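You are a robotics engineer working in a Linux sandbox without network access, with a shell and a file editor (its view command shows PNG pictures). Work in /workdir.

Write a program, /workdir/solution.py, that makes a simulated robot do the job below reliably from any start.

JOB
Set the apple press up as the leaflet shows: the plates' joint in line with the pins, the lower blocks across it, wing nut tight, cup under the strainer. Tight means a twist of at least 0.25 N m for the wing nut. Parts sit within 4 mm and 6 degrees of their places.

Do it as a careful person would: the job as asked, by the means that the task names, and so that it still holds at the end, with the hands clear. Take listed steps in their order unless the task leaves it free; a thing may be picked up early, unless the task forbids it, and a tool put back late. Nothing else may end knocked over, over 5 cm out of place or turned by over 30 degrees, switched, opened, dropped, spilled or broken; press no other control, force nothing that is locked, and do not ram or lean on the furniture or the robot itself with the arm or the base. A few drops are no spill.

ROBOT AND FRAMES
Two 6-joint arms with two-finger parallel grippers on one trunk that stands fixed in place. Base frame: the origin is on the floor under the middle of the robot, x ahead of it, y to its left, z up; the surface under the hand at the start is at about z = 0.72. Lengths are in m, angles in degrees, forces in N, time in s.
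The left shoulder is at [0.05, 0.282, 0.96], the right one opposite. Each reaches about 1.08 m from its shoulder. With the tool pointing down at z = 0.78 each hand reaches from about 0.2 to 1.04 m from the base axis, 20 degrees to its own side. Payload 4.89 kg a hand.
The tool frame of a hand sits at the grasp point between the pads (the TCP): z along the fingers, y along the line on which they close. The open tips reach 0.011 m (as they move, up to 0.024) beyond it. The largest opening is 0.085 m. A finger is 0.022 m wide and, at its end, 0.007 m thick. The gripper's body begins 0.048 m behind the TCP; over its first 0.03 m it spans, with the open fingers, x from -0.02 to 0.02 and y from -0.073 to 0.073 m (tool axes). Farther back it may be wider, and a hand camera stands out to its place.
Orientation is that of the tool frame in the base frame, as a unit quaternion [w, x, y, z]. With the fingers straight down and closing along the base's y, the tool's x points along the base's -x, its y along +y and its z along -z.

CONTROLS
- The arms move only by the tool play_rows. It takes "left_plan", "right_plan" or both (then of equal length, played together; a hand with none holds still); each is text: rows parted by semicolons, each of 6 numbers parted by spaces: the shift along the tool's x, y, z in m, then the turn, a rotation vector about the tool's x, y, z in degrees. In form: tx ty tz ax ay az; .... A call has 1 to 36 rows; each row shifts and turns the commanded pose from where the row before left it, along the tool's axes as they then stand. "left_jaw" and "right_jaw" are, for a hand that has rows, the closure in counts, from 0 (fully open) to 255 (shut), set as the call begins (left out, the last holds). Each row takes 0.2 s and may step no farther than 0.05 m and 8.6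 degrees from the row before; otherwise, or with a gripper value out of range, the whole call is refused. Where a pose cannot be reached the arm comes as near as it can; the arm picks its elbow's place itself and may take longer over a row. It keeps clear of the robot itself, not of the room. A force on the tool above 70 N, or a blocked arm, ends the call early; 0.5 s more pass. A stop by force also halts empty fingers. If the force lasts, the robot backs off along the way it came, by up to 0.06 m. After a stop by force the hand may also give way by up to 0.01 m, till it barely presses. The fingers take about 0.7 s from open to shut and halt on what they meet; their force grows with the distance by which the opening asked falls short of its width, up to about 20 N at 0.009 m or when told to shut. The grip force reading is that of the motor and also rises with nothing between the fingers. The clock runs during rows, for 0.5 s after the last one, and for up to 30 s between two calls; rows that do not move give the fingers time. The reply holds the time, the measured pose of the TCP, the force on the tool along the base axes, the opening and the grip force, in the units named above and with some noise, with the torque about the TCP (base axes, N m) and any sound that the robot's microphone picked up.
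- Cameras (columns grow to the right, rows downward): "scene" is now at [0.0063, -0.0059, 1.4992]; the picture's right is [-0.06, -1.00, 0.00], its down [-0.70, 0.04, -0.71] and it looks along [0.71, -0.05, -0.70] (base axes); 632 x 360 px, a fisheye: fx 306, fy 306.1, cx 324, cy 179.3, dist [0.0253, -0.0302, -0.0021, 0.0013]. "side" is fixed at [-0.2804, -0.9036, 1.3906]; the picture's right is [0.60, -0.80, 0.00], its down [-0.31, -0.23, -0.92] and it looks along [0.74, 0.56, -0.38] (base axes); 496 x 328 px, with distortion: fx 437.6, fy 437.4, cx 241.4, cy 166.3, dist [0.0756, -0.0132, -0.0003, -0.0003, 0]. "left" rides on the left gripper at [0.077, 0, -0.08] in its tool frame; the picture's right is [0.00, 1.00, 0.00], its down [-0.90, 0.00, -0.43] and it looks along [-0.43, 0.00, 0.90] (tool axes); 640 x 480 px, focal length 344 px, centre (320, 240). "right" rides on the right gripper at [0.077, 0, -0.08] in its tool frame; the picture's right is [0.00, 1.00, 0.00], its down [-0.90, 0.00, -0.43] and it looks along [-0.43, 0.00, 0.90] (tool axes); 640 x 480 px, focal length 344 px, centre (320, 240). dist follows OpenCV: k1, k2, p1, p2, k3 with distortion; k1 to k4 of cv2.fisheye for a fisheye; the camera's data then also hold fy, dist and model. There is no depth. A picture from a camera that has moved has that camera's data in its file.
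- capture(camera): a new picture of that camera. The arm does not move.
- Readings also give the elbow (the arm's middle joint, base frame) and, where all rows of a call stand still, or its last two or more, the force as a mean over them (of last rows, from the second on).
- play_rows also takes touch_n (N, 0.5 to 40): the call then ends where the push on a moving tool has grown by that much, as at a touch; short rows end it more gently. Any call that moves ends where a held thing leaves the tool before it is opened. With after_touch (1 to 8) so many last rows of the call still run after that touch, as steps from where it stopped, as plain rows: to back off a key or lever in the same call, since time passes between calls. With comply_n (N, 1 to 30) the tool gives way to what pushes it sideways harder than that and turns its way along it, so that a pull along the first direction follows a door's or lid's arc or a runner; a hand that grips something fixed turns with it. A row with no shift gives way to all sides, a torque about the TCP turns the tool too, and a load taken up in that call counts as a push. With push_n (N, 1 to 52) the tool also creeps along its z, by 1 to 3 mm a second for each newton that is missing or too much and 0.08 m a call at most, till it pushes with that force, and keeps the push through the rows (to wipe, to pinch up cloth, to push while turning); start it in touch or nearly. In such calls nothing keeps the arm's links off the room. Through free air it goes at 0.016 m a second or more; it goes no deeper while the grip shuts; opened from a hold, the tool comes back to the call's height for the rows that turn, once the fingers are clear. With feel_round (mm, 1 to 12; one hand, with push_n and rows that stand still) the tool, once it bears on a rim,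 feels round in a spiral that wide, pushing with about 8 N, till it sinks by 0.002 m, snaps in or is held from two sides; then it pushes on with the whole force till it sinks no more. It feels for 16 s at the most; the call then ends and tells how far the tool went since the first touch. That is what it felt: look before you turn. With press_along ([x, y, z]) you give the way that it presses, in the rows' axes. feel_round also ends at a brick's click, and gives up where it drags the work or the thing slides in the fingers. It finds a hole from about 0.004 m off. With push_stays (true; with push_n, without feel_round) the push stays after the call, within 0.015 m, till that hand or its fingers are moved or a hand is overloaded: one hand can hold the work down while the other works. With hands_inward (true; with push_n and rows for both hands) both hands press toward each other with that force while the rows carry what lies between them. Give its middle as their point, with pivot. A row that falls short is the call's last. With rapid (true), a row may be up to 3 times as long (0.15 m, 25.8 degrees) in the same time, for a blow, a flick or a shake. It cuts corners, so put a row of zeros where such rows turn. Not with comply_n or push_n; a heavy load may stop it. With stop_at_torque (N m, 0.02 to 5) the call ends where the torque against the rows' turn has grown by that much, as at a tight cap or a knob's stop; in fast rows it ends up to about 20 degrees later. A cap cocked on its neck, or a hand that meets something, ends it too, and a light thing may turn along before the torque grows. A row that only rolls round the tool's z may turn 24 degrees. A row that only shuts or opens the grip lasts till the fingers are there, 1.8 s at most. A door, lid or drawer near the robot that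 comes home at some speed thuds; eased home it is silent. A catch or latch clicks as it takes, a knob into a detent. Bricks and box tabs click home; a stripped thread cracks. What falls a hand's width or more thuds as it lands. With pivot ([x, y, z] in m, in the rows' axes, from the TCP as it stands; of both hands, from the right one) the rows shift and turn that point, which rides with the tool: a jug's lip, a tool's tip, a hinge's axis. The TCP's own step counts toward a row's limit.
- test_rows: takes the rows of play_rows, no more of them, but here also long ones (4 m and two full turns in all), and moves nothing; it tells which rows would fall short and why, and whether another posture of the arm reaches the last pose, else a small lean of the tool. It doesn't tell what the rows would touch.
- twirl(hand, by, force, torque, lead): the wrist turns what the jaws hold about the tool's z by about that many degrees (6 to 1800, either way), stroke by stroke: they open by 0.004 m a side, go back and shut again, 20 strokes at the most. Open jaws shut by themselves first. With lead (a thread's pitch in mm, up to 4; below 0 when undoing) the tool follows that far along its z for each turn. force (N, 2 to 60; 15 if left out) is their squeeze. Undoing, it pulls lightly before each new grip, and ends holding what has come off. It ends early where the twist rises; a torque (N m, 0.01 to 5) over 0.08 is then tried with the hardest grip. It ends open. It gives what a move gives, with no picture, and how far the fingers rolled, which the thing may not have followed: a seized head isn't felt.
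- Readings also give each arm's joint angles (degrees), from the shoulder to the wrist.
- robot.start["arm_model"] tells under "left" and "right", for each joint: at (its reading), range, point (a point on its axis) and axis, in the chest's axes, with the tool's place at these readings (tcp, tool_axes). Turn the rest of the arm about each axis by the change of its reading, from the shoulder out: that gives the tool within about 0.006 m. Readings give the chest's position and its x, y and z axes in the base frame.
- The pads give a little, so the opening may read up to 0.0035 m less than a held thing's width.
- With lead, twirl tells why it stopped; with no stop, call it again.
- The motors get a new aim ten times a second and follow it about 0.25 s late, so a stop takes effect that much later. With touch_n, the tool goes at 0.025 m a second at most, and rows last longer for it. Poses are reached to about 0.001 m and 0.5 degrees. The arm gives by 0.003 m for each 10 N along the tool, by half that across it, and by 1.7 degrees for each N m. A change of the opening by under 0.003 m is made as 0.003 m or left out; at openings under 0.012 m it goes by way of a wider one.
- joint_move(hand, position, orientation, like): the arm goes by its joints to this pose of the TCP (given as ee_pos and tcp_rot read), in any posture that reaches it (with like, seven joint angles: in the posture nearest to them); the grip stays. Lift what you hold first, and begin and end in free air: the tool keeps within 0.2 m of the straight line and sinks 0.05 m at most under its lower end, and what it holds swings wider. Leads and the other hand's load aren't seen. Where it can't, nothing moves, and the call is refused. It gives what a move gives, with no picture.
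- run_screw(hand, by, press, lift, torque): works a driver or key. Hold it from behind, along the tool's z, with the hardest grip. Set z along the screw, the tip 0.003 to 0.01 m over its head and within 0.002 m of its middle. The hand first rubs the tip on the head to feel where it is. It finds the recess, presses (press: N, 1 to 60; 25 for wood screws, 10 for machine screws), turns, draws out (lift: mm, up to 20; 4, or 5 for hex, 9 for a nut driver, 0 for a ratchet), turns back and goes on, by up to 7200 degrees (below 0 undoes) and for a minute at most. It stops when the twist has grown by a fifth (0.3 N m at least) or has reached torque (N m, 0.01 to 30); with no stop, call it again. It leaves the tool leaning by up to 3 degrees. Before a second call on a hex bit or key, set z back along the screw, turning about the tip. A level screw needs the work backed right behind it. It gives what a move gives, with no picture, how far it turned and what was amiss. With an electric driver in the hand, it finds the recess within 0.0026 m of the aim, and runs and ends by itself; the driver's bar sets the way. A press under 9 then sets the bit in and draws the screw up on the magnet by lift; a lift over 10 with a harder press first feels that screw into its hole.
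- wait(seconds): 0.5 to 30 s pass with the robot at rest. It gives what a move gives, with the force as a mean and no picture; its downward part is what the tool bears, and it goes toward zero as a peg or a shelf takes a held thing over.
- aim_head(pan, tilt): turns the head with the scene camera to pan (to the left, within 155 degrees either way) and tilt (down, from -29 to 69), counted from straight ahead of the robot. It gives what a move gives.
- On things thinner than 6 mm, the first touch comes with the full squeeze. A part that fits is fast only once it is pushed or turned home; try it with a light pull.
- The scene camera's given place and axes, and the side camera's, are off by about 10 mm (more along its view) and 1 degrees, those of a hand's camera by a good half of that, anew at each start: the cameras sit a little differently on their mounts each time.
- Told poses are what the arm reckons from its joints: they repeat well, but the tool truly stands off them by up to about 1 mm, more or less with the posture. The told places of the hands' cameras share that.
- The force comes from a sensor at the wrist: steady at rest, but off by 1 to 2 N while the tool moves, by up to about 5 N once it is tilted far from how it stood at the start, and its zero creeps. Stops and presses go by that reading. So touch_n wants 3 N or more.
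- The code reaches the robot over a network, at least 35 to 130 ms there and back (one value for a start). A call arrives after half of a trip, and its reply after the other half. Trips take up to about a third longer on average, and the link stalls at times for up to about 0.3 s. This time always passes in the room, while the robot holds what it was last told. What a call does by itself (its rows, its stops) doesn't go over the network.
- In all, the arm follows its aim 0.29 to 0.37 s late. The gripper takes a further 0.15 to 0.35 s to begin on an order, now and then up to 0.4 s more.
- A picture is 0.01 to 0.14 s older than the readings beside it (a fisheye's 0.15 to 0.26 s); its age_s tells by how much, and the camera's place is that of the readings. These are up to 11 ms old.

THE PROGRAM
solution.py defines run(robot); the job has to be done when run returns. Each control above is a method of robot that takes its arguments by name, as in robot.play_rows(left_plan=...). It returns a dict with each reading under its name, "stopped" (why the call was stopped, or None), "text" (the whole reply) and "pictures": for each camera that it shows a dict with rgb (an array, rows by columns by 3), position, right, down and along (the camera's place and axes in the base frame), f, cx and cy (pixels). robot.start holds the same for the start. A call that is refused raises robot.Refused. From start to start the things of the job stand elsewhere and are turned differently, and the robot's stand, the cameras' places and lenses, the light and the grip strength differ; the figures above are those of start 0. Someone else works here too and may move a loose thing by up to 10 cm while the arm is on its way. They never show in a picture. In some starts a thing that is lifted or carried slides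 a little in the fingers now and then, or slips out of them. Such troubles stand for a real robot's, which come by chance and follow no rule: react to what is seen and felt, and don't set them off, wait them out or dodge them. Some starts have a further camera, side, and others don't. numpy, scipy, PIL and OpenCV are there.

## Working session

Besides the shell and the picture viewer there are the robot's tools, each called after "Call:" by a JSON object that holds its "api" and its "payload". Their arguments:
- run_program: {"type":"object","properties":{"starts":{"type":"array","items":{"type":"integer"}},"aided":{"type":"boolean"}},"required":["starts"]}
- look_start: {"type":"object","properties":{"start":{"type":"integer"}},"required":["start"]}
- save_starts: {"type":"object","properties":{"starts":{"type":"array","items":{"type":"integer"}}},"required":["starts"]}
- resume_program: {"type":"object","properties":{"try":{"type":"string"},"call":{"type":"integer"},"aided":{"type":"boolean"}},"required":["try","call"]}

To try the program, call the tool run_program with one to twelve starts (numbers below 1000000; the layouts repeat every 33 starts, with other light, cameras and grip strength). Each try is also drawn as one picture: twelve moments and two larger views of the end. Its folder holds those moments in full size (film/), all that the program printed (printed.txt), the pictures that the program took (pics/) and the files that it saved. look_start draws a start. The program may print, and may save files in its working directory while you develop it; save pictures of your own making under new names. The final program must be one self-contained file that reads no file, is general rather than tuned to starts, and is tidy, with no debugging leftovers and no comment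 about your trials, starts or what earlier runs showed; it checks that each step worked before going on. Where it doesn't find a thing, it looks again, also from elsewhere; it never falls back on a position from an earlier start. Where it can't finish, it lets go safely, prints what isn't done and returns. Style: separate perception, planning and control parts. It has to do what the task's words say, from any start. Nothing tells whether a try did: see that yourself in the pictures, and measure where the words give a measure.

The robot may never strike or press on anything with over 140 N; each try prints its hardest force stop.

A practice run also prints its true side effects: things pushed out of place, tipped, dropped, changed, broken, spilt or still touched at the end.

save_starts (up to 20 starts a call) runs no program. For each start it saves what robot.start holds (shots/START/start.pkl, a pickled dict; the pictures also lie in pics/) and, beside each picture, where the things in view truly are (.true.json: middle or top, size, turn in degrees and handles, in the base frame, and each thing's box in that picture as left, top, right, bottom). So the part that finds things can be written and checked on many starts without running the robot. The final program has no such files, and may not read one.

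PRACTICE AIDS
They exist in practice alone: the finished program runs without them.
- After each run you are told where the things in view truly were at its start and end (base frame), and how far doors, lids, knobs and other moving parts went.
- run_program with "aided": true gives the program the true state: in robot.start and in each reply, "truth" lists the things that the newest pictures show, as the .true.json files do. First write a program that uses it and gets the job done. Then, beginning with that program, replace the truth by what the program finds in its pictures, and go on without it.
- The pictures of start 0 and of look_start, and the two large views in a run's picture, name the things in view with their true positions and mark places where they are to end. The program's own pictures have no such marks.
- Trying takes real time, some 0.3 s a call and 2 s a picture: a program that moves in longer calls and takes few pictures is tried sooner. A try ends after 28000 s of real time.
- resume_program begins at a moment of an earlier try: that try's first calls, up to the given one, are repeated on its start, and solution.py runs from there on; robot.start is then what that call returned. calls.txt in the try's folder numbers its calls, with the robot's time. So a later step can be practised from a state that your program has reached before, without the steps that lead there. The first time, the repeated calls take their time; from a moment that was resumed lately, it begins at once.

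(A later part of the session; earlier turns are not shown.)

```bash
cd /workdir && wc -l src/*.py && cat src/a_geometry.py src/b_models.py
```

```text
  240 src/a_geometry.py
   90 src/b_models.py
  200 src/c_edges.py
  147 src/d_search.py
  214 src/e_scene.py
  191 src/f_reach.py
  317 src/g_plans.py
  131 src/h_control.py
 1530 total
"""Sets up the apple press with two arms.

Sections: geometry, models of the things, perception, planning, control, the job.
Lengths are in metres, angles in degrees, poses are 4x4 matrices in the base frame.
"""
import itertools
from dataclasses import dataclass, field
from functools import cache, cached_property

import cv2
import numpy as np
from scipy.ndimage import distance_transform_edt
from scipy.spatial.transform import Rotation

# =============================================================================
# Geometry
# =============================================================================


def turn(vector):
    """The rotation matrix of a rotation vector in degrees."""
    return cv2.Rodrigues(np.radians(np.asarray(vector, float)))[0]


def turn_of(matrix):
    """The rotation vector, in degrees, of a rotation matrix or a pose."""
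    return Rotation.from_matrix(matrix[:3, :3]).as_rotvec(degrees=True)


def pose(place=(0, 0, 0), rotation=(0, 0, 0)):
    """A pose from a place and a rotation matrix or rotation vector."""
    result = np.eye(4)
    result[:3, :3] = rotation if np.ndim(rotation) == 2 else turn(rotation)
    result[:3, 3] = place
    return result


def upright(x=0.0, y=0.0, z=0.0, yaw=0.0):
    return pose((x, y, z), (0, 0, yaw))


def inverse(a):
    return pose(-a[:3, :3].T @ a[:3, 3], a[:3, :3].T)


def carry(a, points):
    """Points of frame a, told in the frame in which a is given."""
    return np.asarray(points, float) @ a[:3, :3].T + a[:3, 3]


def shifted(a, x=0.0, y=0.0, z=0.0):
    """Pose a, moved along the base axes."""
    return pose(a[:3, 3] + (x, y, z), a[:3, :3])


def at_height(a, z):
    return shifted(a, z=z - a[2, 3])


def yaw_of(a):
    return float(np.degrees(np.arctan2(a[1, 0], a[0, 0])))


def lean_of(a):
    """The angle between the z axis of a pose and the vertical."""
    return float(np.degrees(np.arccos(np.clip(a[2, 2], -1, 1))))


def wrapped(angle, period=360.0):
    return (angle + period / 2) % period - period / 2


def heading(angle):
    return np.stack([np.cos(np.radians(angle)), np.sin(np.radians(angle))], -1)


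def bearing(vector):
    return np.degrees(np.arctan2(vector[..., 1], vector[..., 0]))


def length(vector):
    return float(np.linalg.norm(vector))


def unit(vectors):
    return vectors / np.maximum(np.linalg.norm(vectors, axis=-1, keepdims=True), 1e-12)


def apart(a, b):
    """The level distance between two poses."""
    return length(a[:2, 3] - b[:2, 3])


def blend(a, b, share):
    return pose(a[:3, 3] + share * (b[:3, 3] - a[:3, 3]),
                a[:3, :3] @ turn(share * turn_of(inverse(a) @ b)))


def line_edge(a, b, spacing):
    """Sample points and tangents of a straight edge."""
    a, b = np.asarray(a, float), np.asarray(b, float)
    count = max(1, round(length(b - a) / spacing))
    shares = (np.arange(count)[:, None] + 0.5) / count
    return a + shares * (b - a), np.tile(unit(b - a), (count, 1))


def circle_edge(at, radius, z, spacing):
    count = max(16, round(2 * np.pi * radius / spacing))
    angle = np.arange(count) * 2 * np.pi / count
    cos, sin, zero = np.cos(angle), np.sin(angle), np.zeros(count)
    return np.c_[at[0] + radius * cos, at[1] + radius * sin, zero + z], np.c_[-sin, cos, zero]


def slab_span(start, step, low, high):
    """Where rays are between two values of one coordinate."""
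    step = np.where(np.abs(step) < 1e-9, 1e-9, step)
    a, b = (low - start) / step, (high - start) / step
    return np.minimum(a, b), np.maximum(a, b)


def circle_span(start, rays, radius):
    """Where rays are inside an endless upright cylinder."""
    a = np.maximum(rays[:, 0] ** 2 + rays[:, 1] ** 2, 1e-12)
    b = rays[:, :2] @ start
    square = b * b - a * (start @ start - radius ** 2)
    root = np.sqrt(np.maximum(square, 0))
    return np.where(square > 0, (-b - root) / a, np.inf), np.where(square > 0, (root - b) / a, -np.inf)


def polygon_span(start, rays, corners):
    """Where rays are inside an endless upright prism on a convex, anticlockwise polygon."""
    sides = np.roll(corners, -1, 0) - corners
    normals = np.c_[sides[:, 1], -sides[:, 0]]
    rate = rays[:, :2] @ normals.T
    rate = np.where(np.abs(rate) < 1e-14, 1e-14, rate)
    reach = ((corners - start) * normals).sum(1) / rate
    return np.where(rate < 0, reach, -np.inf).max(1), np.where(rate > 0, reach, np.inf).min(1)


def first_hit(outer, slab, hollow=None):
    enter, leave = np.maximum(outer[0], slab[0]), np.minimum(outer[1], slab[1])
    if hollow is not None:
        enter = np.where((enter >= hollow[0]) & (enter <= hollow[1]), hollow[1], enter)
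    return np.where((enter < leave) & (enter > 0), enter, np.inf)


def extruded_distance(level, z, low, high):
    rise = np.maximum(low - z, z - high)
    return np.hypot(np.maximum(level, 0), np.maximum(rise, 0)) + np.minimum(np.maximum(level, rise), 0)


class Round:
    """An upright cylinder, with a bore if hole is given. A spacing of 0 hides its edges from fits."""

    def __init__(self, paint, radius, low, high, hole=0.0, at=(0, 0), spacing=0.003):
        self.paint, self.radius, self.low, self.high, self.hole = paint, radius, low, high, hole
        self.at, self.spacing = np.array(at, float), spacing
        self.hull = self.at + radius * heading(np.arange(0, 360, 22.5))
        self.rims = [circle_edge(at, r, z, spacing) for r in (radius, hole) for z in (high, low)
                     if r and spacing and (z == high or high - low > 0.001)]

    def edges(self, eye):
        toward = eye[:2] - self.at
        if not self.spacing or self.high - self.low < 0.004 or length(toward) <= self.radius:
            return self.rims
        spread = np.degrees(np.arccos(self.radius / length(toward)))
        flanks = [self.at + self.radius * heading(bearing(toward) + s * spread) for s in (1, -1)]
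        return self.rims + [line_edge((*p, self.low), (*p, self.high), self.spacing) for p in flanks]

    def hit(self, eye, rays):
        start = eye[:2] - self.at
        return first_hit(circle_span(start, rays, self.radius - 5e-5),
                         slab_span(eye[2], rays[:, 2], self.low, self.high),
                         circle_span(start, rays, self.hole) if self.hole else None)

    def distance(self, points):
        out = np.hypot(points[:, 0] - self.at[0], points[:, 1] - self.at[1])
        level = np.maximum(out - self.radius, self.hole - out) if self.hole > 0.02 else out - self.radius
        return extruded_distance(level, points[:, 2], self.low, self.high)


class Prism:
    """An upright prism on an anticlockwise polygon; notch is a convex cut out of its hull."""

    def __init__(self, paint, corners, low, high, notch=None, spacing=0.003):
        self.paint, self.low, self.high = paint, low, high
        self.corners = np.array(corners, float)
        self.hull = self.corners[cv2.convexHull(self.corners.astype(np.float32), returnPoints=False)[:, 0]]
        self.notch = None if notch is None else np.array(notch, float)
        self.rims = []
        if spacing:
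            before, after = np.roll(self.corners, 1, 0), np.roll(self.corners, -1, 0)
            for a, b, c in zip(before, self.corners, after):
                self.rims += [line_edge((*b, z), (*c, z), spacing) for z in (high, low)]
                if unit(b - a) @ unit(c - b) < 0.7:
                    self.rims.append(line_edge((*b, low), (*b, high), spacing))

    def edges(self, eye):
        return self.rims

    def hit(self, eye, rays):
        return first_hit(polygon_span(eye[:2], rays, self.hull),
                         slab_span(eye[2], rays[:, 2], self.low, self.high),
                         None if self.notch is None else polygon_span(eye[:2], rays, self.notch))

    def distance(self, points):
        sides = np.roll(self.hull, -1, 0) - self.hull
        normals = unit(np.c_[sides[:, 1], -sides[:, 0]])
        level = (points[:, :2] @ normals.T - (self.hull * normals).sum(1)).max(1)
        return extruded_distance(level, points[:, 2], self.low, self.high)


def rectangle(x0, x1, y0, y1):
    return [(x0, y0), (x1, y0), (x1, y1), (x0, y1)]


def box(paint, x, y, z, spacing=0.003):
    return Prism(paint, rectangle(*x, *y), *z, spacing=spacing)


def corners_of(shape):
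    """Points on the upper and lower rims of all solids of a shape."""
    return np.vstack([np.c_[solid.hull, np.full(len(solid.hull), z)] for solid in shape for z in (solid.low, solid.high)])


def middle_of(shape):
    corners = corners_of(shape)
    return (corners.min(0) + corners.max(0)) / 2


def distance_to(body, points):
    shape, at = body
    local = carry(inverse(at), points)
    return np.min([solid.distance(local) for solid in shape], axis=0)


def lattice(*axes):
    return np.array(list(itertools.product(*axes)), float)


# =============================================================================
# Models of the things, each in its own frame with z = 0 at its foot
# =============================================================================

PAINTS = {  # colours as shares of the table's; None where they cannot be foretold
    "table": (1.0, 1.0, 1.0), "red": (0.67, 0.22, 0.2), "iron": (0.17, 0.17, 0.18),
    "oak": (0.67, 0.49, 0.33), "beech": (0.78, 0.61, 0.39), "walnut": (0.42, 0.3, 0.22),
    "brass": (0.58, 0.46, 0.12), "green": (0.42, 0.58, 0.46), "pulp": (0.72, 0.54, 0.26),
    "ink": (0.3, 0.22, 0.15), "pad": (0.55, 0.56, 0.62), "rubber": (0.2, 0.2, 0.2),
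    "steel": None, "enamel": None, "paper": None, "print": None, "unknown": None,
}

LUG_OFFSET, RING_OFFSET, SCREW_TOP, THREAD_PITCH = 0.086, 0.143, 0.2485, 0.002
BOARD = [box("oak", (-0.110, 0.200), (-0.105, 0.105), (0, 0.010), 0.006),
         Round("ink", 0.0328, 0.010, 0.0105, 0.0312, (RING_OFFSET, 0), 0.005)]
FRAME = [
    *[Round("red", 0.009, 0.010, 0.087, at=0.096 * heading(a), spacing=0) for a in (60, 180, 300)],
    Round("red", 0.104, 0.0885, 0.1015, 0.100, spacing=0.006),
    Round("red", 0.101, 0.0865, 0.0905, spacing=0),
    box("red", (0.100, 0.120), (-0.013, 0.013), (0.0765, 0.0985), 0),
    Round("red", 0.024, 0.0755, 0.0805, 0.018, (RING_OFFSET, 0)),
    Round("oak", 0.0754, 0.0905, 0.1645, 0.067, spacing=0),
    Round("iron", 0.077, 0.1445, 0.1565, 0.0754, spacing=0.006),
    Round("iron", 0.077, 0.1055, 0.1175, 0.0754, spacing=0.006),
    Round("pulp", 0.067, 0.0905, 0.145, spacing=0),
    Round("steel", 0.0078, 0.145, 0.2435, spacing=0.004),
    Round("steel", 0.005, 0.2435, SCREW_TOP, spacing=0),
    *[Round("iron", 0.0073, z, z + 0.012, 0.004, (s * LUG_OFFSET, 0), 0.002) for s in (1, -1) for z in (0.1055, 0.1445)],
]
PRESS = BOARD + FRAME  # on the screw's axis, x toward the ring

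STAND = [Prism("paper", [(-0.097, 0), (0.097, 0), (0.06, 0.268), (0.057, 0.268)], -0.216, 0.216, spacing=0)]
DRAWINGS = [box("print", (x0 / 1000, x1 / 1000), (y0 / 1000, y1 / 1000), (0, 0.002), 0) for x0, x1, y0, y1 in (
    (-195, -115, 200, 255), (-85, -20, 200, 240), (15, 80, 200, 245), (120, 190, 190, 240),
    (-185, -120, 100, 150), (-85, -20, 100, 145), (20, 85, 100, 130), (125, 185, 100, 145),
    (-203, -125, 10, 70), (-100, -35, 15, 65), (20, 85, 20, 75), (108, 200, 15, 77))]


def leaflet_bodies(at):
    """The leaflet on its stand: x along its lower edge, y away from the reader."""
    return [(STAND, at @ pose(rotation=np.array([[0, 0, 1.0], [1, 0, 0], [0, 1, 0]]))),
            (DRAWINGS, at @ pose((0, -0.097, 0), (60, 0, 0)))]


KNOB_OFFSET = 0.038
HALF_DISC = [0.064 * heading(a) for a in np.linspace(0.9, 179.1, 25)]
SHAPES = {
    "pin": [Round("brass", 0.0075, 0.0515, 0.0655, spacing=0.0015), Round("steel", 0.003, 0, 0.0515, spacing=0.002)],
    "holder": [box("walnut", (-0.045, 0.045), (-0.020, 0.020), (0, 0.034))],
    "plate": [Prism("beech", [*HALF_DISC, (-0.010, 0.001), (-0.010, 0.010), (0.010, 0.010), (0.010, 0.001)],
                    0, 0.014, rectangle(-0.010, 0.010, -0.010, 0.010)),
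              Round("walnut", 0.007, 0.014, 0.031, at=(0, KNOB_OFFSET), spacing=0.002)],
    "block": [box("oak", (-0.0447, 0.0447), (-0.0107, 0.0107), (0, 0.0217))],
    "disc": [Round("iron", 0.045, 0, 0.006, 0.009), Round("iron", 0.019, 0.006, 0.018, 0.009, spacing=0.002)],
    "washer": [Round("brass", 0.017, 0, 0.0087, 0.0088, spacing=0.0015)],
    "nut": [Round("red", 0.016, 0, 0.024, 0.0075, spacing=0.002),
            box("red", (0.015, 0.0395), (-0.004, 0.004), (0.0085, 0.029), 0.002),
            box("red", (-0.0395, -0.015), (-0.004, 0.004), (0.0085, 0.029), 0.002)],
    "strainer": [Round("steel", 0.0215, 0.012, 0.021, 0.017, spacing=0.002), Round("steel", 0.014, 0, 0.012, spacing=0),
                 Round("steel", 0.018, 0.011, 0.012, spacing=0)],
    "cup": [Round("green", 0.0282, 0.0472, 0.048, 0.0253, spacing=0.002),
            Round("enamel", 0.0265, 0, 0.0472, 0.0253, spacing=0)],
}
COUNTS = {"holder": 1, "pin": 2, "plate": 2, "block": 4, "disc": 1, "washer": 1, "nut": 1, "strainer": 1, "cup": 1}
PERIODS = {"holder": 180, "plate": 360, "block": 180, "nut": 180}  # the turn after which a thing looks the same


def tip_reach(gap):
    """How far the finger tips stand out beyond the TCP at an opening."""
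    return float(np.sqrt(0.05715 ** 2 - (gap / 2 - 0.0051) ** 2) - 0.0322)


PAD = [box("rubber", (-0.011, 0.011), (-0.0375, 0), (0, 0.0015), 0.002),
       box("pad", (-0.011, 0.011), (-0.0375, 0), (0.0015, 0.007), 0.002)]
FINGER_BACK = [box("unknown", (-0.008, 0.008), (-0.040, -0.004), (0.007, 0.017), 0),
               box("unknown", (-0.016, 0.016), (-0.070, -0.036), (0.003, 0.022), 0),
               box("unknown", (-0.022, 0.022), (-0.110, -0.046), (0.018, 0.060), 0),
               box("unknown", (-0.022, 0.022), (-0.110, -0.060), (-0.012, 0.018), 0)]


def finger_poses(tool, gap):
    """The frames of both fingers: at the tip, y along the finger, z outward from the pad's face."""
    return [tool @ pose((0, s * (gap / 2 + 0.0003), tip_reach(gap)), np.array([[-s, 0, 0], [0, 0, s], [0, 1, 0]], float))
            for s in (1, -1)]


def finger_bodies(tool, gap):
    return [(shape, at) for at in finger_poses(tool, gap) for shape in (PAD, FINGER_BACK)]
```

```bash
cd /workdir && cat src/c_edges.py src/d_search.py
```

```text
# =============================================================================
# Perception: fitting models to the edges in a picture
# =============================================================================

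CAMERA_IN_TOOL = pose((0.077, 0, -0.08), np.array([[0, -0.90229, -0.43113], [1, 0, 0], [0, -0.43113, 0.90229]]))
PAINT_NAMES = list(PAINTS)
PAINT_COLOURS = np.array([PAINTS[name] or (np.nan,) * 3 for name in PAINT_NAMES])
UNKNOWN = PAINT_NAMES.index("unknown")


def mount_pose(values):
    """A camera's offset from its told place, from millimetres and degrees."""
    return pose(np.asarray(values[:3]) / 1000, values[3:6])


@dataclass
class Lens:
    """What has been learnt about a camera: its offset from its told place, and the table's colour in it."""
    mount: np.ndarray = field(default_factory=lambda: np.eye(4))
    white: np.ndarray = None


class View:
    """A picture with its camera. gap is the opening of the hand that carries the camera, if one does."""

    def __init__(self, picture, lens, gap=None):
        self.lens, self.gap = lens, gap
        axes = Rotation.from_matrix(np.c_[picture["right"], picture["down"], picture["along"]]).as_matrix()
        self.told = pose(picture["position"], axes)
        self.tool = self.told @ inverse(CAMERA_IN_TOOL)
        self.focal, self.middle = picture["f"], np.array([picture["cx"], picture["cy"]]) - 0.5
        self.rgb = picture["rgb"]
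        if picture.get("model") == "fisheye":
            fisheye = self.matrix
            self.middle = np.array([450.0, 250.0])
            self.rgb = cv2.fisheye.undistortImage(self.rgb, fisheye, np.array(picture["dist"]), Knew=self.matrix,
                                                  new_size=(900, 500))
        self.size = np.array(self.rgb.shape[1::-1])

    @property
    def camera(self):
        return self.told @ self.lens.mount

    @property
    def matrix(self):
        return np.array([[self.focal, 0, self.middle[0]], [0, self.focal, self.middle[1]], [0, 0, 1.0]])

    @property
    def image(self):
        """The colours as shares of the table's."""
        white = table_colour(self.rgb) if self.lens.white is None else self.lens.white
        return cv2.GaussianBlur(self.rgb.astype(np.float32), (0, 0), 0.6) / white.astype(np.float32)

    def pixels(self, points):
        """Pixels of points that are given in the camera's frame."""
        return self.focal * points[..., :2] / np.maximum(points[..., 2:], 1e-3) + self.middle

    def rays(self, pixels, camera):
        flat = (pixels - self.middle) / self.focal
        return unit(np.c_[flat, np.ones(len(flat))]) @ camera[:3, :3].T

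    def fingers(self):
        return [] if self.gap is None else finger_bodies(self.tool, self.gap)

    def clear(self, bodies):
        """A mask of the picture: 1 away from its border, the fingers and the bodies."""
        columns, rows = self.size // 4
        pixels = np.stack(np.meshgrid(np.arange(columns), np.arange(rows)), -1).reshape(-1, 2) * 4 + 1.5
        depth, _ = cast(self.camera[:3, 3], self.rays(pixels, self.camera), [*self.fingers(), *bodies])
        free = np.isinf(depth).reshape(rows, columns) & self.rgb[:4 * rows:4, :4 * columns:4].any(2)
        free = cv2.erode(free.astype(np.float32), np.ones((3, 3)), borderValue=0)
        return cv2.resize(free, tuple(map(int, self.size)))


def table_colour(rgb):
    """The commonest light colour of a picture."""
    pixels = rgb[::4, ::4].reshape(-1, 3).astype(float)
    lightness = pixels.min(1)
    return np.median(pixels[lightness >= np.percentile(lightness, 70)], axis=0)


def cast(eye, rays, bodies):
    """Distance and paint of what rays meet first among bodies, each a shape and a pose."""
    depth, paint = np.full(len(rays), np.inf), np.zeros(len(rays), int)
    for shape, at in bodies:
        local_eye, local_rays = carry(inverse(at), eye), rays @ at[:3, :3]
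        for solid in shape:
            reach = solid.hit(local_eye, local_rays)
            nearer = reach < depth
            depth[nearer], paint[nearer] = reach[nearer], PAINT_NAMES.index(solid.paint)
    return depth, paint


def sample(image, pixels):
    pixels = pixels.astype(np.float32)
    return cv2.remap(image, pixels[..., 0], pixels[..., 1], cv2.INTER_LINEAR, borderMode=cv2.BORDER_REPLICATE)


class Trace:
    """The visible edge points of one body in one view, and the steps in colour found across them."""

    def __init__(self, view, image, camera, body, bodies, span):
        shape, at = body
        eye = camera[:3, 3]
        edges = [(*edge, k, j) for k, solid in enumerate(shape)
                 for j, edge in enumerate(solid.edges(carry(inverse(at), eye)))]
        points, tangents = (np.vstack([edge[i] for edge in edges]) for i in (0, 1))
        source = np.vstack([np.tile(edge[2:], (len(edge[0]), 1)) for edge in edges])
        seen = carry(inverse(camera) @ at, points)
        pixels = view.pixels(seen)
        along = view.pixels(carry(inverse(camera) @ at, points + 0.001 * tangents)) - pixels
        rays = carry(at, points) - eye
        reach = np.linalg.norm(rays, axis=1)
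        keep = (seen[:, 2] > 0.03) & (pixels > 4).all(1) & (pixels < view.size - 5).all(1)
        keep &= np.linalg.norm(along, axis=1) * reach > 0.0002 * view.focal
        keep[keep] = cast(eye, unit(rays[keep]), bodies)[0] > reach[keep] - 0.0008
        along = unit(along[keep])
        normals = np.c_[-along[:, 1], along[:, 0]]
        ahead, behind = (cast(eye, view.rays(pixels[keep] + s * normals, camera), bodies)[1] for s in (0.8, -0.8))
        clear = (ahead != UNKNOWN) & (behind != UNKNOWN)
        keep[keep] = clear
        self.view, self.points, self.source, self.pixels = view, points[keep], source[keep], pixels[keep]
        self.normals = normals[clear]
        self.contrast = (PAINT_COLOURS[ahead] - PAINT_COLOURS[behind])[clear]
        self.outline = (ahead != behind)[clear]
        self.offsets = np.arange(-span - 1, span + 1.01, 0.5)
        self.steps = self.strengths = np.zeros((len(self.points), 1))
        if len(self.points):
            self.search(image, along[clear])

    def search(self, image, along):
        """Notes place and strength of every step in colour of the expected kind across each point."""
        grid = self.pixels[:, None] + self.offsets[None, :, None] * self.normals[:, None]
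        profile = sum(sample(image, grid + s * along[:, None]) for s in (-1.2, 0, 1.2)) / 3
        slope = profile[:, 2:] - profile[:, :-2]
        known = np.nan_to_num(np.linalg.norm(self.contrast, axis=1)) > 0.2
        signed = np.einsum("nsc,nc->ns", slope, unit(np.nan_to_num(self.contrast)))
        response = np.where(known[:, None], signed, np.linalg.norm(slope, axis=2))
        left, mid, right = response[:, :-2], response[:, 1:-1], response[:, 2:]
        peak = (mid > left) & (mid >= right) & (mid > 0.015)
        self.steps = self.offsets[2:-2] + 0.25 * (left - right) / np.minimum(left - 2 * mid + right, -1e-9) * peak
        strength = np.where(peak, mid, 0)
        self.strengths = strength ** 2 / (strength ** 2 + 0.07 ** 2) * np.where(self.outline, 1, 0.5)[:, None]

    def moved(self, body_in_camera):
        """How far each point has moved across its edge, in pixels."""
        return ((self.view.pixels(carry(body_in_camera, self.points)) - self.pixels) * self.normals).sum(1)

    def matches(self, moved, width):
        """The likeliest step for each point, and its weight."""
        likely = self.strengths * np.exp(-0.5 * ((self.steps - moved[:, None]) / width) ** 2)
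        best = likely.argmax(1)[:, None]
        return np.take_along_axis(self.steps, best, 1)[:, 0], np.take_along_axis(likely, best, 1)[:, 0]


@dataclass
class Fit:
    values: np.ndarray
    support: float  # how much of the visible outline lies on edges of the picture, 0 to 1
    points: int  # how many outline points were visible
    traces: list


def fit_edges(views, stage, start, spread, spans, context=()):
    """Finds the values for which stage(values, view), a camera pose and bodies, agrees best with the views.

    spread tells how far each value may lie from start; spans are the search widths in pixels, round by round.
    """
    start, spread = np.array(start, float), np.array(spread, float)
    values, images = start.copy(), [view.image for view in views]

    def motions(trial):
        staged = [stage(trial, view) for view in views]
        placed = [inverse(camera) @ at for camera, bodies in staged for _, at in bodies]
        return [trace.moved(at) for trace, at in zip(traces, placed)]

    def matched(moved, width):
        pairs = [trace.matches(part, width) for trace, part in zip(traces, moved)]
        return (np.concatenate(column) for column in zip(*pairs))

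    for span in spans:
        traces = []
        for view, image in zip(views, images):
            camera, bodies = stage(values, view)
            others = [body for body in view.fingers() if not any(body[0] is shape for shape, _ in bodies)]
            traces += [Trace(view, image, camera, body, [*bodies, *context, *others], span) for body in bodies]
        cuts = np.cumsum([len(trace.points) for trace in traces])[:-1]
        slopes = np.array([np.concatenate(motions(values + 0.01 * step)) / 0.01 for step in np.diag(spread)]).T
        change = np.zeros(len(values))
        for width in np.geomspace(span / 2, max(span / 5, 0.7), 8):
            targets, weights = matched(np.split(slopes @ change, cuts), width)
            weighted = slopes.T * weights / max(1.5, width ** 2)
            change = np.linalg.solve(weighted @ slopes + np.eye(len(values)),
                                     weighted @ targets - (values - start) / spread)
        values = values + change * spread
    _, weights = matched(motions(values), 1.2)
    outline = np.concatenate([trace.outline for trace in traces])
    return Fit(values, float(weights[outline].sum() / max(outline.sum(), 1)), int(outline.sum()), traces)


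# =============================================================================
# Perception: searching pictures for things
# =============================================================================


def band(values, low, high, soft):
    return np.clip(np.minimum(values - low, high - values) / soft + 0.5, 0, 1)


def cue(paint, image):
    """How well the colours of an image agree with a paint, from 0 to 1."""
    red, green, blue = (image[..., k] + 0.01 for k in range(3))
    warm, yellow, light = (red - green) / (red + green), (green - blue) / (green + blue), (red + green + blue) / 3
    if paint == "red":
        return band(warm, 0.25, 2, 0.08)
    if paint == "brass":
        return band(yellow, 0.32, 2, 0.1) * band(warm, -0.05, 0.27, 0.06)
    if paint == "iron":
        return band(light, -1, 0.3, 0.1) * band(warm, -0.12, 0.1, 0.06)
    if paint == "green":
        return band(warm, -1, -0.022, 0.03)
    if paint == "steel":
        return band(light, 0.2, 0.8, 0.15) * band(warm, -0.06, 0.06, 0.04) * band(yellow, -0.15, 0.08, 0.05)
    if paint == "print":
        return band(np.minimum(green, blue), -1, 0.68, 0.35)
    wood = band(warm, 0.055, 0.26, 0.04) * band(yellow, 0.07, 0.38, 0.06)
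    return wood * (band(light, -1, 0.46, 0.15) if paint == "walnut" else band(light, 0.24, 2, 0.15))


def oriented_edges(image, soft):
    """Two maps of the edges in an image: the cosine and sine of twice their direction, times their strength."""
    across, along = (cv2.Sobel(image, cv2.CV_32F, *way, scale=0.125).reshape(*image.shape[:2], -1)
                     for way in ((1, 0), (0, 1)))
    xx, yy, xy = (across ** 2).mean(2), (along ** 2).mean(2), (across * along).mean(2)
    return (xx - yy) / (xx + yy + soft ** 2), 2 * xy / (xx + yy + soft ** 2)


class Area:
    """A level grid in a frame: x runs along its columns, y along its rows."""

    def __init__(self, frame, low, high, cell):
        self.cell, self.frame = cell, frame @ pose((*low, 0))
        self.size = tuple(int(n) + 1 for n in np.round(np.subtract(high, low) / cell))

    @classmethod
    def around(cls, frame, reach, cell):
        return cls(frame, (-reach, -reach), (reach, reach), cell)

    def points(self):
        columns, rows = np.meshgrid(*map(np.arange, self.size))
        return carry(self.frame, self.cell * np.c_[columns.ravel(), rows.ravel(), np.zeros(rows.size)])


def top_of(bodies, points):
    """Height and paint of bodies as seen from straight above some points; the height is NaN beside them."""
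    eye = points.mean(0) + (0, 0, 100)
    rays = unit(points - eye)
    depth, paint = cast(eye, rays, bodies)
    return np.where(np.isfinite(depth), eye[2] + np.minimum(depth, 200) * rays[:, 2], np.nan), paint


class Pattern:
    """What a thing looks like from above: weighted marks for its paints and edges, on level layers."""

    def __init__(self, bodies, paints, reach, cell, layer, edge_share=0.5, surround=0.8):
        self.cell, self.layers = cell, []
        area = Area.around(np.eye(4), reach, cell)
        height, paint = (values.reshape(area.size) for values in top_of(bodies, area.points()))
        points = area.points()[:, :2].reshape(*area.size, 2)
        nearest = height[tuple(distance_transform_edt(np.isnan(height), return_indices=True)[1])]
        for name in paints:
            shown = (paint == PAINT_NAMES.index(name)).astype(np.float32)
            weights = shown - surround * cv2.GaussianBlur(shown, (0, 0), 4)
            weights *= (1 - edge_share) / len(paints) / weights[weights > 0].sum()
            self.add(name, points, weights, nearest, layer)
        if edge_share:
            relief = np.nan_to_num(height).astype(np.float32)
            cosine, sine = oriented_edges(np.minimum(relief, 0.004) + 0.1 * relief, 0.0005)
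            weights = cosine + 1j * sine
            self.add("edge", points, weights * edge_share / np.abs(weights).sum(), cv2.dilate(relief, np.ones((3, 3))), layer)

    def add(self, name, points, weights, heights, layer):
        used = np.abs(weights) > 0.03 * np.abs(weights).max()
        levels = np.round(heights / layer)
        for level in np.unique(levels[used]):
            here = used & (levels == level)
            if np.abs(weights[here]).sum() > 0.02 * np.abs(weights).sum():
                self.layers.append((name, round(float(heights[here].mean()) / 0.003) * 0.003, points[here], weights[here]))

    def kernel(self, points, weights, yaw):
        half = int(np.ceil(np.linalg.norm(points, axis=1).max() / self.cell))
        cells = np.round(points @ turn((0, 0, yaw))[:2, :2].T / self.cell).astype(int) + half
        kernel = np.zeros((2 * half + 1,) * 2, np.float32)
        np.add.at(kernel, (cells[:, 1], cells[:, 0]), weights)
        return kernel


class Mosaic:
    """Views laid together on level planes, without their fingers and the hiding bodies."""

    def __init__(self, views, area, hiding=()):
        self.area, self.planes, self.cues = area, {}, {}
        self.views = [(view, np.dstack([view.image, view.clear(hiding)])) for view in views]

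    def plane(self, height):
        """The colours at a height over the area, and where any view shows them."""
        if height not in self.planes:
            area, total = self.area, 0
            grid = np.array([[area.cell, 0, 0], [0, area.cell, 0], [0, 0, height], [0, 0, 1]])
            xs, ys = (np.arange(n, dtype=np.float32) for n in area.size)
            for view, layers in self.views:
                warp = view.matrix @ (inverse(view.camera) @ area.frame)[:3] @ grid
                laid = cv2.warpPerspective(layers, warp, area.size, flags=cv2.INTER_LINEAR | cv2.WARP_INVERSE_MAP)
                ahead = np.add.outer(warp[2, 1] * ys, warp[2, 0] * xs) > -warp[2, 2]
                x, y, z = map(float, carry(inverse(area.frame), view.camera[:3, 3]))
                squared = np.add.outer((area.cell * ys - y) ** 2, (area.cell * xs - x) ** 2) + (height - z) ** 2
                weight = cv2.blur(laid[..., 3], (7, 7)) * laid[..., 3] ** 2 * ahead / squared ** 4
                laid[..., 3] = 1
                total = total + laid * weight[..., None]
            self.planes[height] = total[..., :3] / np.maximum(total[..., 3:], 1e-12), total[..., 3] > 1e-6
        return self.planes[height]

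    def cue(self, name, height):
        if (name, height) not in self.cues:
            image, seen = self.plane(height)
            inner = cv2.erode(seen.astype(np.float32), np.ones((3, 3)))
            maps = oriented_edges(image, 0.025) if name == "edge" else [cue(name, image)]
            self.cues[name, height] = [one * inner for one in maps]
        return self.cues[name, height]

    def sweep(self, pattern, yaws, count, spacing):
        """The best few places for a pattern, as scores and poses on the area."""
        scores = np.zeros((len(yaws), *self.area.size[::-1]), np.float32)
        for score, yaw in zip(scores, yaws):
            for name, height, points, weights in pattern.layers:
                turned = weights * np.exp(2j * np.radians(yaw)) if name == "edge" else weights
                for values, part in zip(self.cue(name, height), (turned.real, turned.imag)):
                    score += cv2.filter2D(values, -1, pattern.kernel(points, part, yaw), borderType=cv2.BORDER_CONSTANT)
        best, found = scores.max(0), []
        for _ in range(count):
            _, score, _, (column, row) = cv2.minMaxLoc(best)
            yaw = yaws[scores[:, row, column].argmax()]
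            found.append((score, self.area.frame @ upright(self.area.cell * column, self.area.cell * row, 0, yaw)))
            cv2.circle(best, (column, row), int(spacing / self.area.cell), -1, -1)
        return found
```

```bash
cd /workdir && cat src/e_scene.py
```

```text
# =============================================================================
# Perception: what is where
# =============================================================================

TABLE_HEIGHT = 0.72
WORK_LOW, WORK_HIGH = np.array([-0.57, -0.35]), np.array([0.67, 0.42])  # the table top, in the press's frame
BULK = [Round("red", 0.106, 0.085, 0.102, spacing=0), Round("oak", 0.08, 0.102, 0.166, spacing=0)]
RESTS = {  # how each thing can rest on a level surface, and the turn after which it looks the same; the usual way first
    **{kind: [(np.eye(4), PERIODS.get(kind, 0))] for kind in COUNTS},
    "pin": [(pose((0, 0, 0.004)), 0), (pose((-0.035, 0, 0.003), (0, 85, 0)), 360)],
}


def nudged(at, values, centre):
    """A pose, shifted by millimetres and turned about a point by degrees."""
    return pose(centre + np.asarray(values[:3]) / 1000, values[3:6]) @ pose(-centre) @ at


@cache
def pattern_of(kind, rest=0):
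    if kind == "press":
        return Pattern([(PRESS, np.eye(4))], ["red", "oak"], 0.26, 0.006, 0.03, edge_share=0)
    if kind == "leaflet":
        return Pattern(leaflet_bodies(np.eye(4)), ["print"], 0.27, 0.008, 0.015, edge_share=0, surround=1.05)
    return Pattern([(SHAPES[kind], RESTS[kind][rest][0])], [SHAPES[kind][0].paint], 0.09, 0.002, 0.008)


def find_press(views, near=None):
    """The score and rough pose of the press: anywhere before the robot, or near a pose."""
    if near is None:
        area, yaws = Area(upright(z=TABLE_HEIGHT), (0, -1.1), (1.4, 1.1), 0.006), np.arange(0, 360, 10)
    else:
        area, yaws = Area.around(near, 0.3, 0.006), np.arange(-10, 11, 2)
    return Mosaic(views, area).sweep(pattern_of("press"), yaws, 1, 0.1)[0]


def find_leaflet(views, press):
    """The score and pose of the leaflet, which stands behind the press."""
    mosaic = Mosaic(views, Area(press, (-0.7, -0.1), (0.8, 0.6), 0.008), [(PRESS, press)])
    return mosaic.sweep(pattern_of("leaflet"), np.arange(-40, 41, 3), 1, 0.1)[0]


def best_shift(view, bodies, context, shifts):
    """Of some shifts of bodies along the camera's axes, the one that lays their outlines best on the picture's edges."""
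    image, camera = view.image, view.camera
    traces = [Trace(view, image, camera, body, [*bodies, *context], 1) for body in bodies]
    points = np.vstack([carry(inverse(camera) @ at, trace.points) for trace, (_, at) in zip(traces, bodies)])
    angles = 2 * np.radians(bearing(np.vstack([trace.normals for trace in traces])))
    edges = cv2.GaussianBlur(np.dstack(oriented_edges(image, 0.02)), (0, 0), 1.3)
    scores = [(sample(edges, view.pixels(points + some[:, None])) * np.c_[np.cos(angles), np.sin(angles)]).sum((1, 2))
              for some in np.array_split(shifts, len(shifts) // 4000 + 1)]
    return shifts[np.concatenate(scores).argmax()]


def pads_of(view):
    return [(PAD, at) for at in finger_poses(view.tool, view.gap)]


def calibrate_by_pads(view):
    """Finds the place of a hand's camera on its mount from its own finger pads."""
    toward = unit(carry(inverse(CAMERA_IN_TOOL), (0, 0, 0)))
    steps = lattice(np.arange(-0.013, 0.0131, 0.0007), np.arange(-0.013, 0.0131, 0.0007), np.arange(-0.027, 0.027, 0.0015))
    view.lens.mount = np.eye(4)
    shift = best_shift(view, pads_of(view), view.fingers(), steps @ np.array([(1, 0, 0), (0, 1, 0), toward]))
    fit = fit_edges([view], lambda values, view: (view.told @ mount_pose(values), pads_of(view)),
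                    [*(-1000 * shift), 0, 0, 0], [2, 2, 2, 0.4, 0.4, 0.4], [5, 3, 2])
    view.lens.mount = mount_pose(fit.values)
    return fit


def calibrate_by_press(views, press):
    """Fits the mount of a hand's camera together with the press. Returns the pose of the press and the fit."""
    lens = views[0].lens

    def placed(values):
        return nudged(press, [*values[6:9], 0, 0, values[9]], press[:3, 3])

    def stage(values, view):
        return view.told @ mount_pose(values), [(PRESS, placed(values)), *pads_of(view)]

    start = [*(1000 * lens.mount[:3, 3]), *turn_of(lens.mount), 0, 0, 0, 0]
    fit = fit_edges(views, stage, start, [1.5, 1.5, 1.5, 0.6, 0.6, 0.6, 8, 8, 3, 3], [14, 8, 4, 2.5])
    lens.mount = mount_pose(fit.values)
    return placed(fit.values), fit


def colour_match(view, body, context):
    """How well a body's colours agree with a view, and how large a share of the body the view shows."""
    shape, at = body
    corners = view.pixels(carry(inverse(view.camera) @ at, corners_of(shape)))
    low, high = corners.min(0), corners.max(0)
    pixels = lattice(*np.linspace(low, high, 28).T)
    eye, rays = view.camera[:3, 3], view.rays(pixels, view.camera)
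    depth, paint = cast(eye, rays, [body])
    shown = (depth < cast(eye, rays, [*context, *view.fingers()])[0]) & ((pixels > 0) & (pixels < view.size - 1)).all(1)
    main = shown & (paint == PAINT_NAMES.index(shape[0].paint))
    if main.sum() < 4:
        return 0.0, 0.0
    share = main.sum() / (paint == PAINT_NAMES.index(shape[0].paint)).sum()
    return float(cue(shape[0].paint, sample(view.image, pixels[main][None])).mean()), float(share)


@dataclass
class Sighting:
    at: np.ndarray
    support: float
    colour: float

    @property
    def score(self):
        return self.support * self.colour ** 0.5


def views_of(views, body, context, count=3):
    """The nearest few views that show a good part of a body."""
    middle = carry(body[1], middle_of(body[0]))
    ahead = [view for view in views if unit(carry(inverse(view.camera), middle))[2] > 0.6]
    ahead.sort(key=lambda view: length(view.camera[:3, 3] - middle))
    return list(itertools.islice((view for view in ahead if colour_match(view, body, context)[1] > 0.4), count))


def sight(views, kind, at, context, spread, spans, frame=np.eye(4), centre=None):
    """Fits a thing near a pose. spread is in millimetres and degrees, along the axes of a frame."""
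    shape, local = SHAPES[kind], inverse(frame) @ at
    centre = carry(local, middle_of(shape) if centre is None else centre)
    fit = fit_edges(views, lambda values, view: (view.camera, [(shape, frame @ nudged(local, values, centre))]),
                    np.zeros(6), spread, spans, context)
    at = frame @ nudged(local, fit.values, centre)
    colours, shares = np.array([colour_match(view, (shape, at), context) for view in views]).T
    return Sighting(at, fit.support if fit.points >= 12 else 0.0, float(colours @ shares / max(shares.sum(), 1e-6)))


def overlap(a, b):
    """Whether two bodies take up the same room."""
    def inner_points(shape, at):
        return carry(at, 0.7 * corners_of(shape[:1]) + 0.3 * middle_of(shape[:1]))
    return min(distance_to(a, inner_points(*b)).min(), distance_to(b, inner_points(*a)).min()) < -0.0005


@dataclass(eq=False)
class Part:
    kind: str
    at: np.ndarray = None  # None while its place is not known, or a hand holds it
    last: np.ndarray = None  # the point at which it was last known to be
    seat: object = None

    @property
    def body(self):
        return SHAPES[self.kind], self.at

    def lose(self, place=None):
        self.last, self.at, self.seat = self.at[:3, 3] if place is None else place, None, None


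class Scene:
    """What is known of the press, the leaflet and the parts."""

    ON_TABLE = (6, 6, 0.4, 0.2, 0.2, 8)
    GOOD = 0.33

    def __init__(self, press):
        self.press, self.leaflet = press, None
        self.parts = [Part(kind) for kind, count in COUNTS.items() for _ in range(count)]

    def fixtures(self):
        return [(PRESS, self.press), *([] if self.leaflet is None else leaflet_bodies(self.leaflet)[:1])]

    def bodies(self, but=None):
        return self.fixtures() + [part.body for part in self.parts if part.at is not None and part is not but]

    def loose(self, kind=None):
        return [part for part in self.parts if part.at is not None and part.seat is None and kind in (None, part.kind)]

    def missing(self, kind=None):
        return [part for part in self.parts if part.at is None and kind in (None, part.kind)]

    def confirm(self, part, views):
        """Refits a loose part in the views that show it; if it is no longer there, it counts as missing."""
        context = self.bodies(part)
        views = views_of(views, part.body, context)
        if views:
            seen = sight(views, part.kind, part.at, context, self.ON_TABLE, [10, 5, 2.5])
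            if seen.score > self.GOOD:
                part.at = seen.at
            else:
                part.lose()
        return bool(views) and part.at is not None

    def detect(self, views, area):
        """Searches an area for the missing parts."""
        mosaic = Mosaic(views, area, self.fixtures())
        for kind, rest in [(kind, rest) for rest in (0, 1) for kind in COUNTS if rest < len(RESTS[kind])]:
            if self.missing(kind):
                lying, period = RESTS[kind][rest]
                yaws = np.arange(0, max(period, 1), 12)
                seeds = mosaic.sweep(pattern_of(kind, rest), yaws, COUNTS[kind] + 4, 0.02)
                self.adopt(kind, [at @ lying for score, at in seeds if score > 0.15], views, self.ON_TABLE)

    def adopt(self, kind, seeds, views, spread):
        """Takes the seeds that fit best for the missing parts of a kind."""
        def taken(at):
            return any(overlap((SHAPES[kind], at), part.body) for part in self.parts
                       if part.at is not None and {kind, part.kind} != {"pin", "holder"})

        context, sightings = self.bodies(), []
        for at in seeds:
            showing = [] if taken(at) else views_of(views, (SHAPES[kind], at), context)
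            if showing:
                sightings.append(sight(showing, kind, at, context, spread, [7, 4, 2.5]))
        for seen in sorted(sightings, key=lambda seen: -seen.score):
            if seen.score > self.GOOD and self.missing(kind) and not taken(seen.at):
                self.missing(kind)[0].at = seen.at
```

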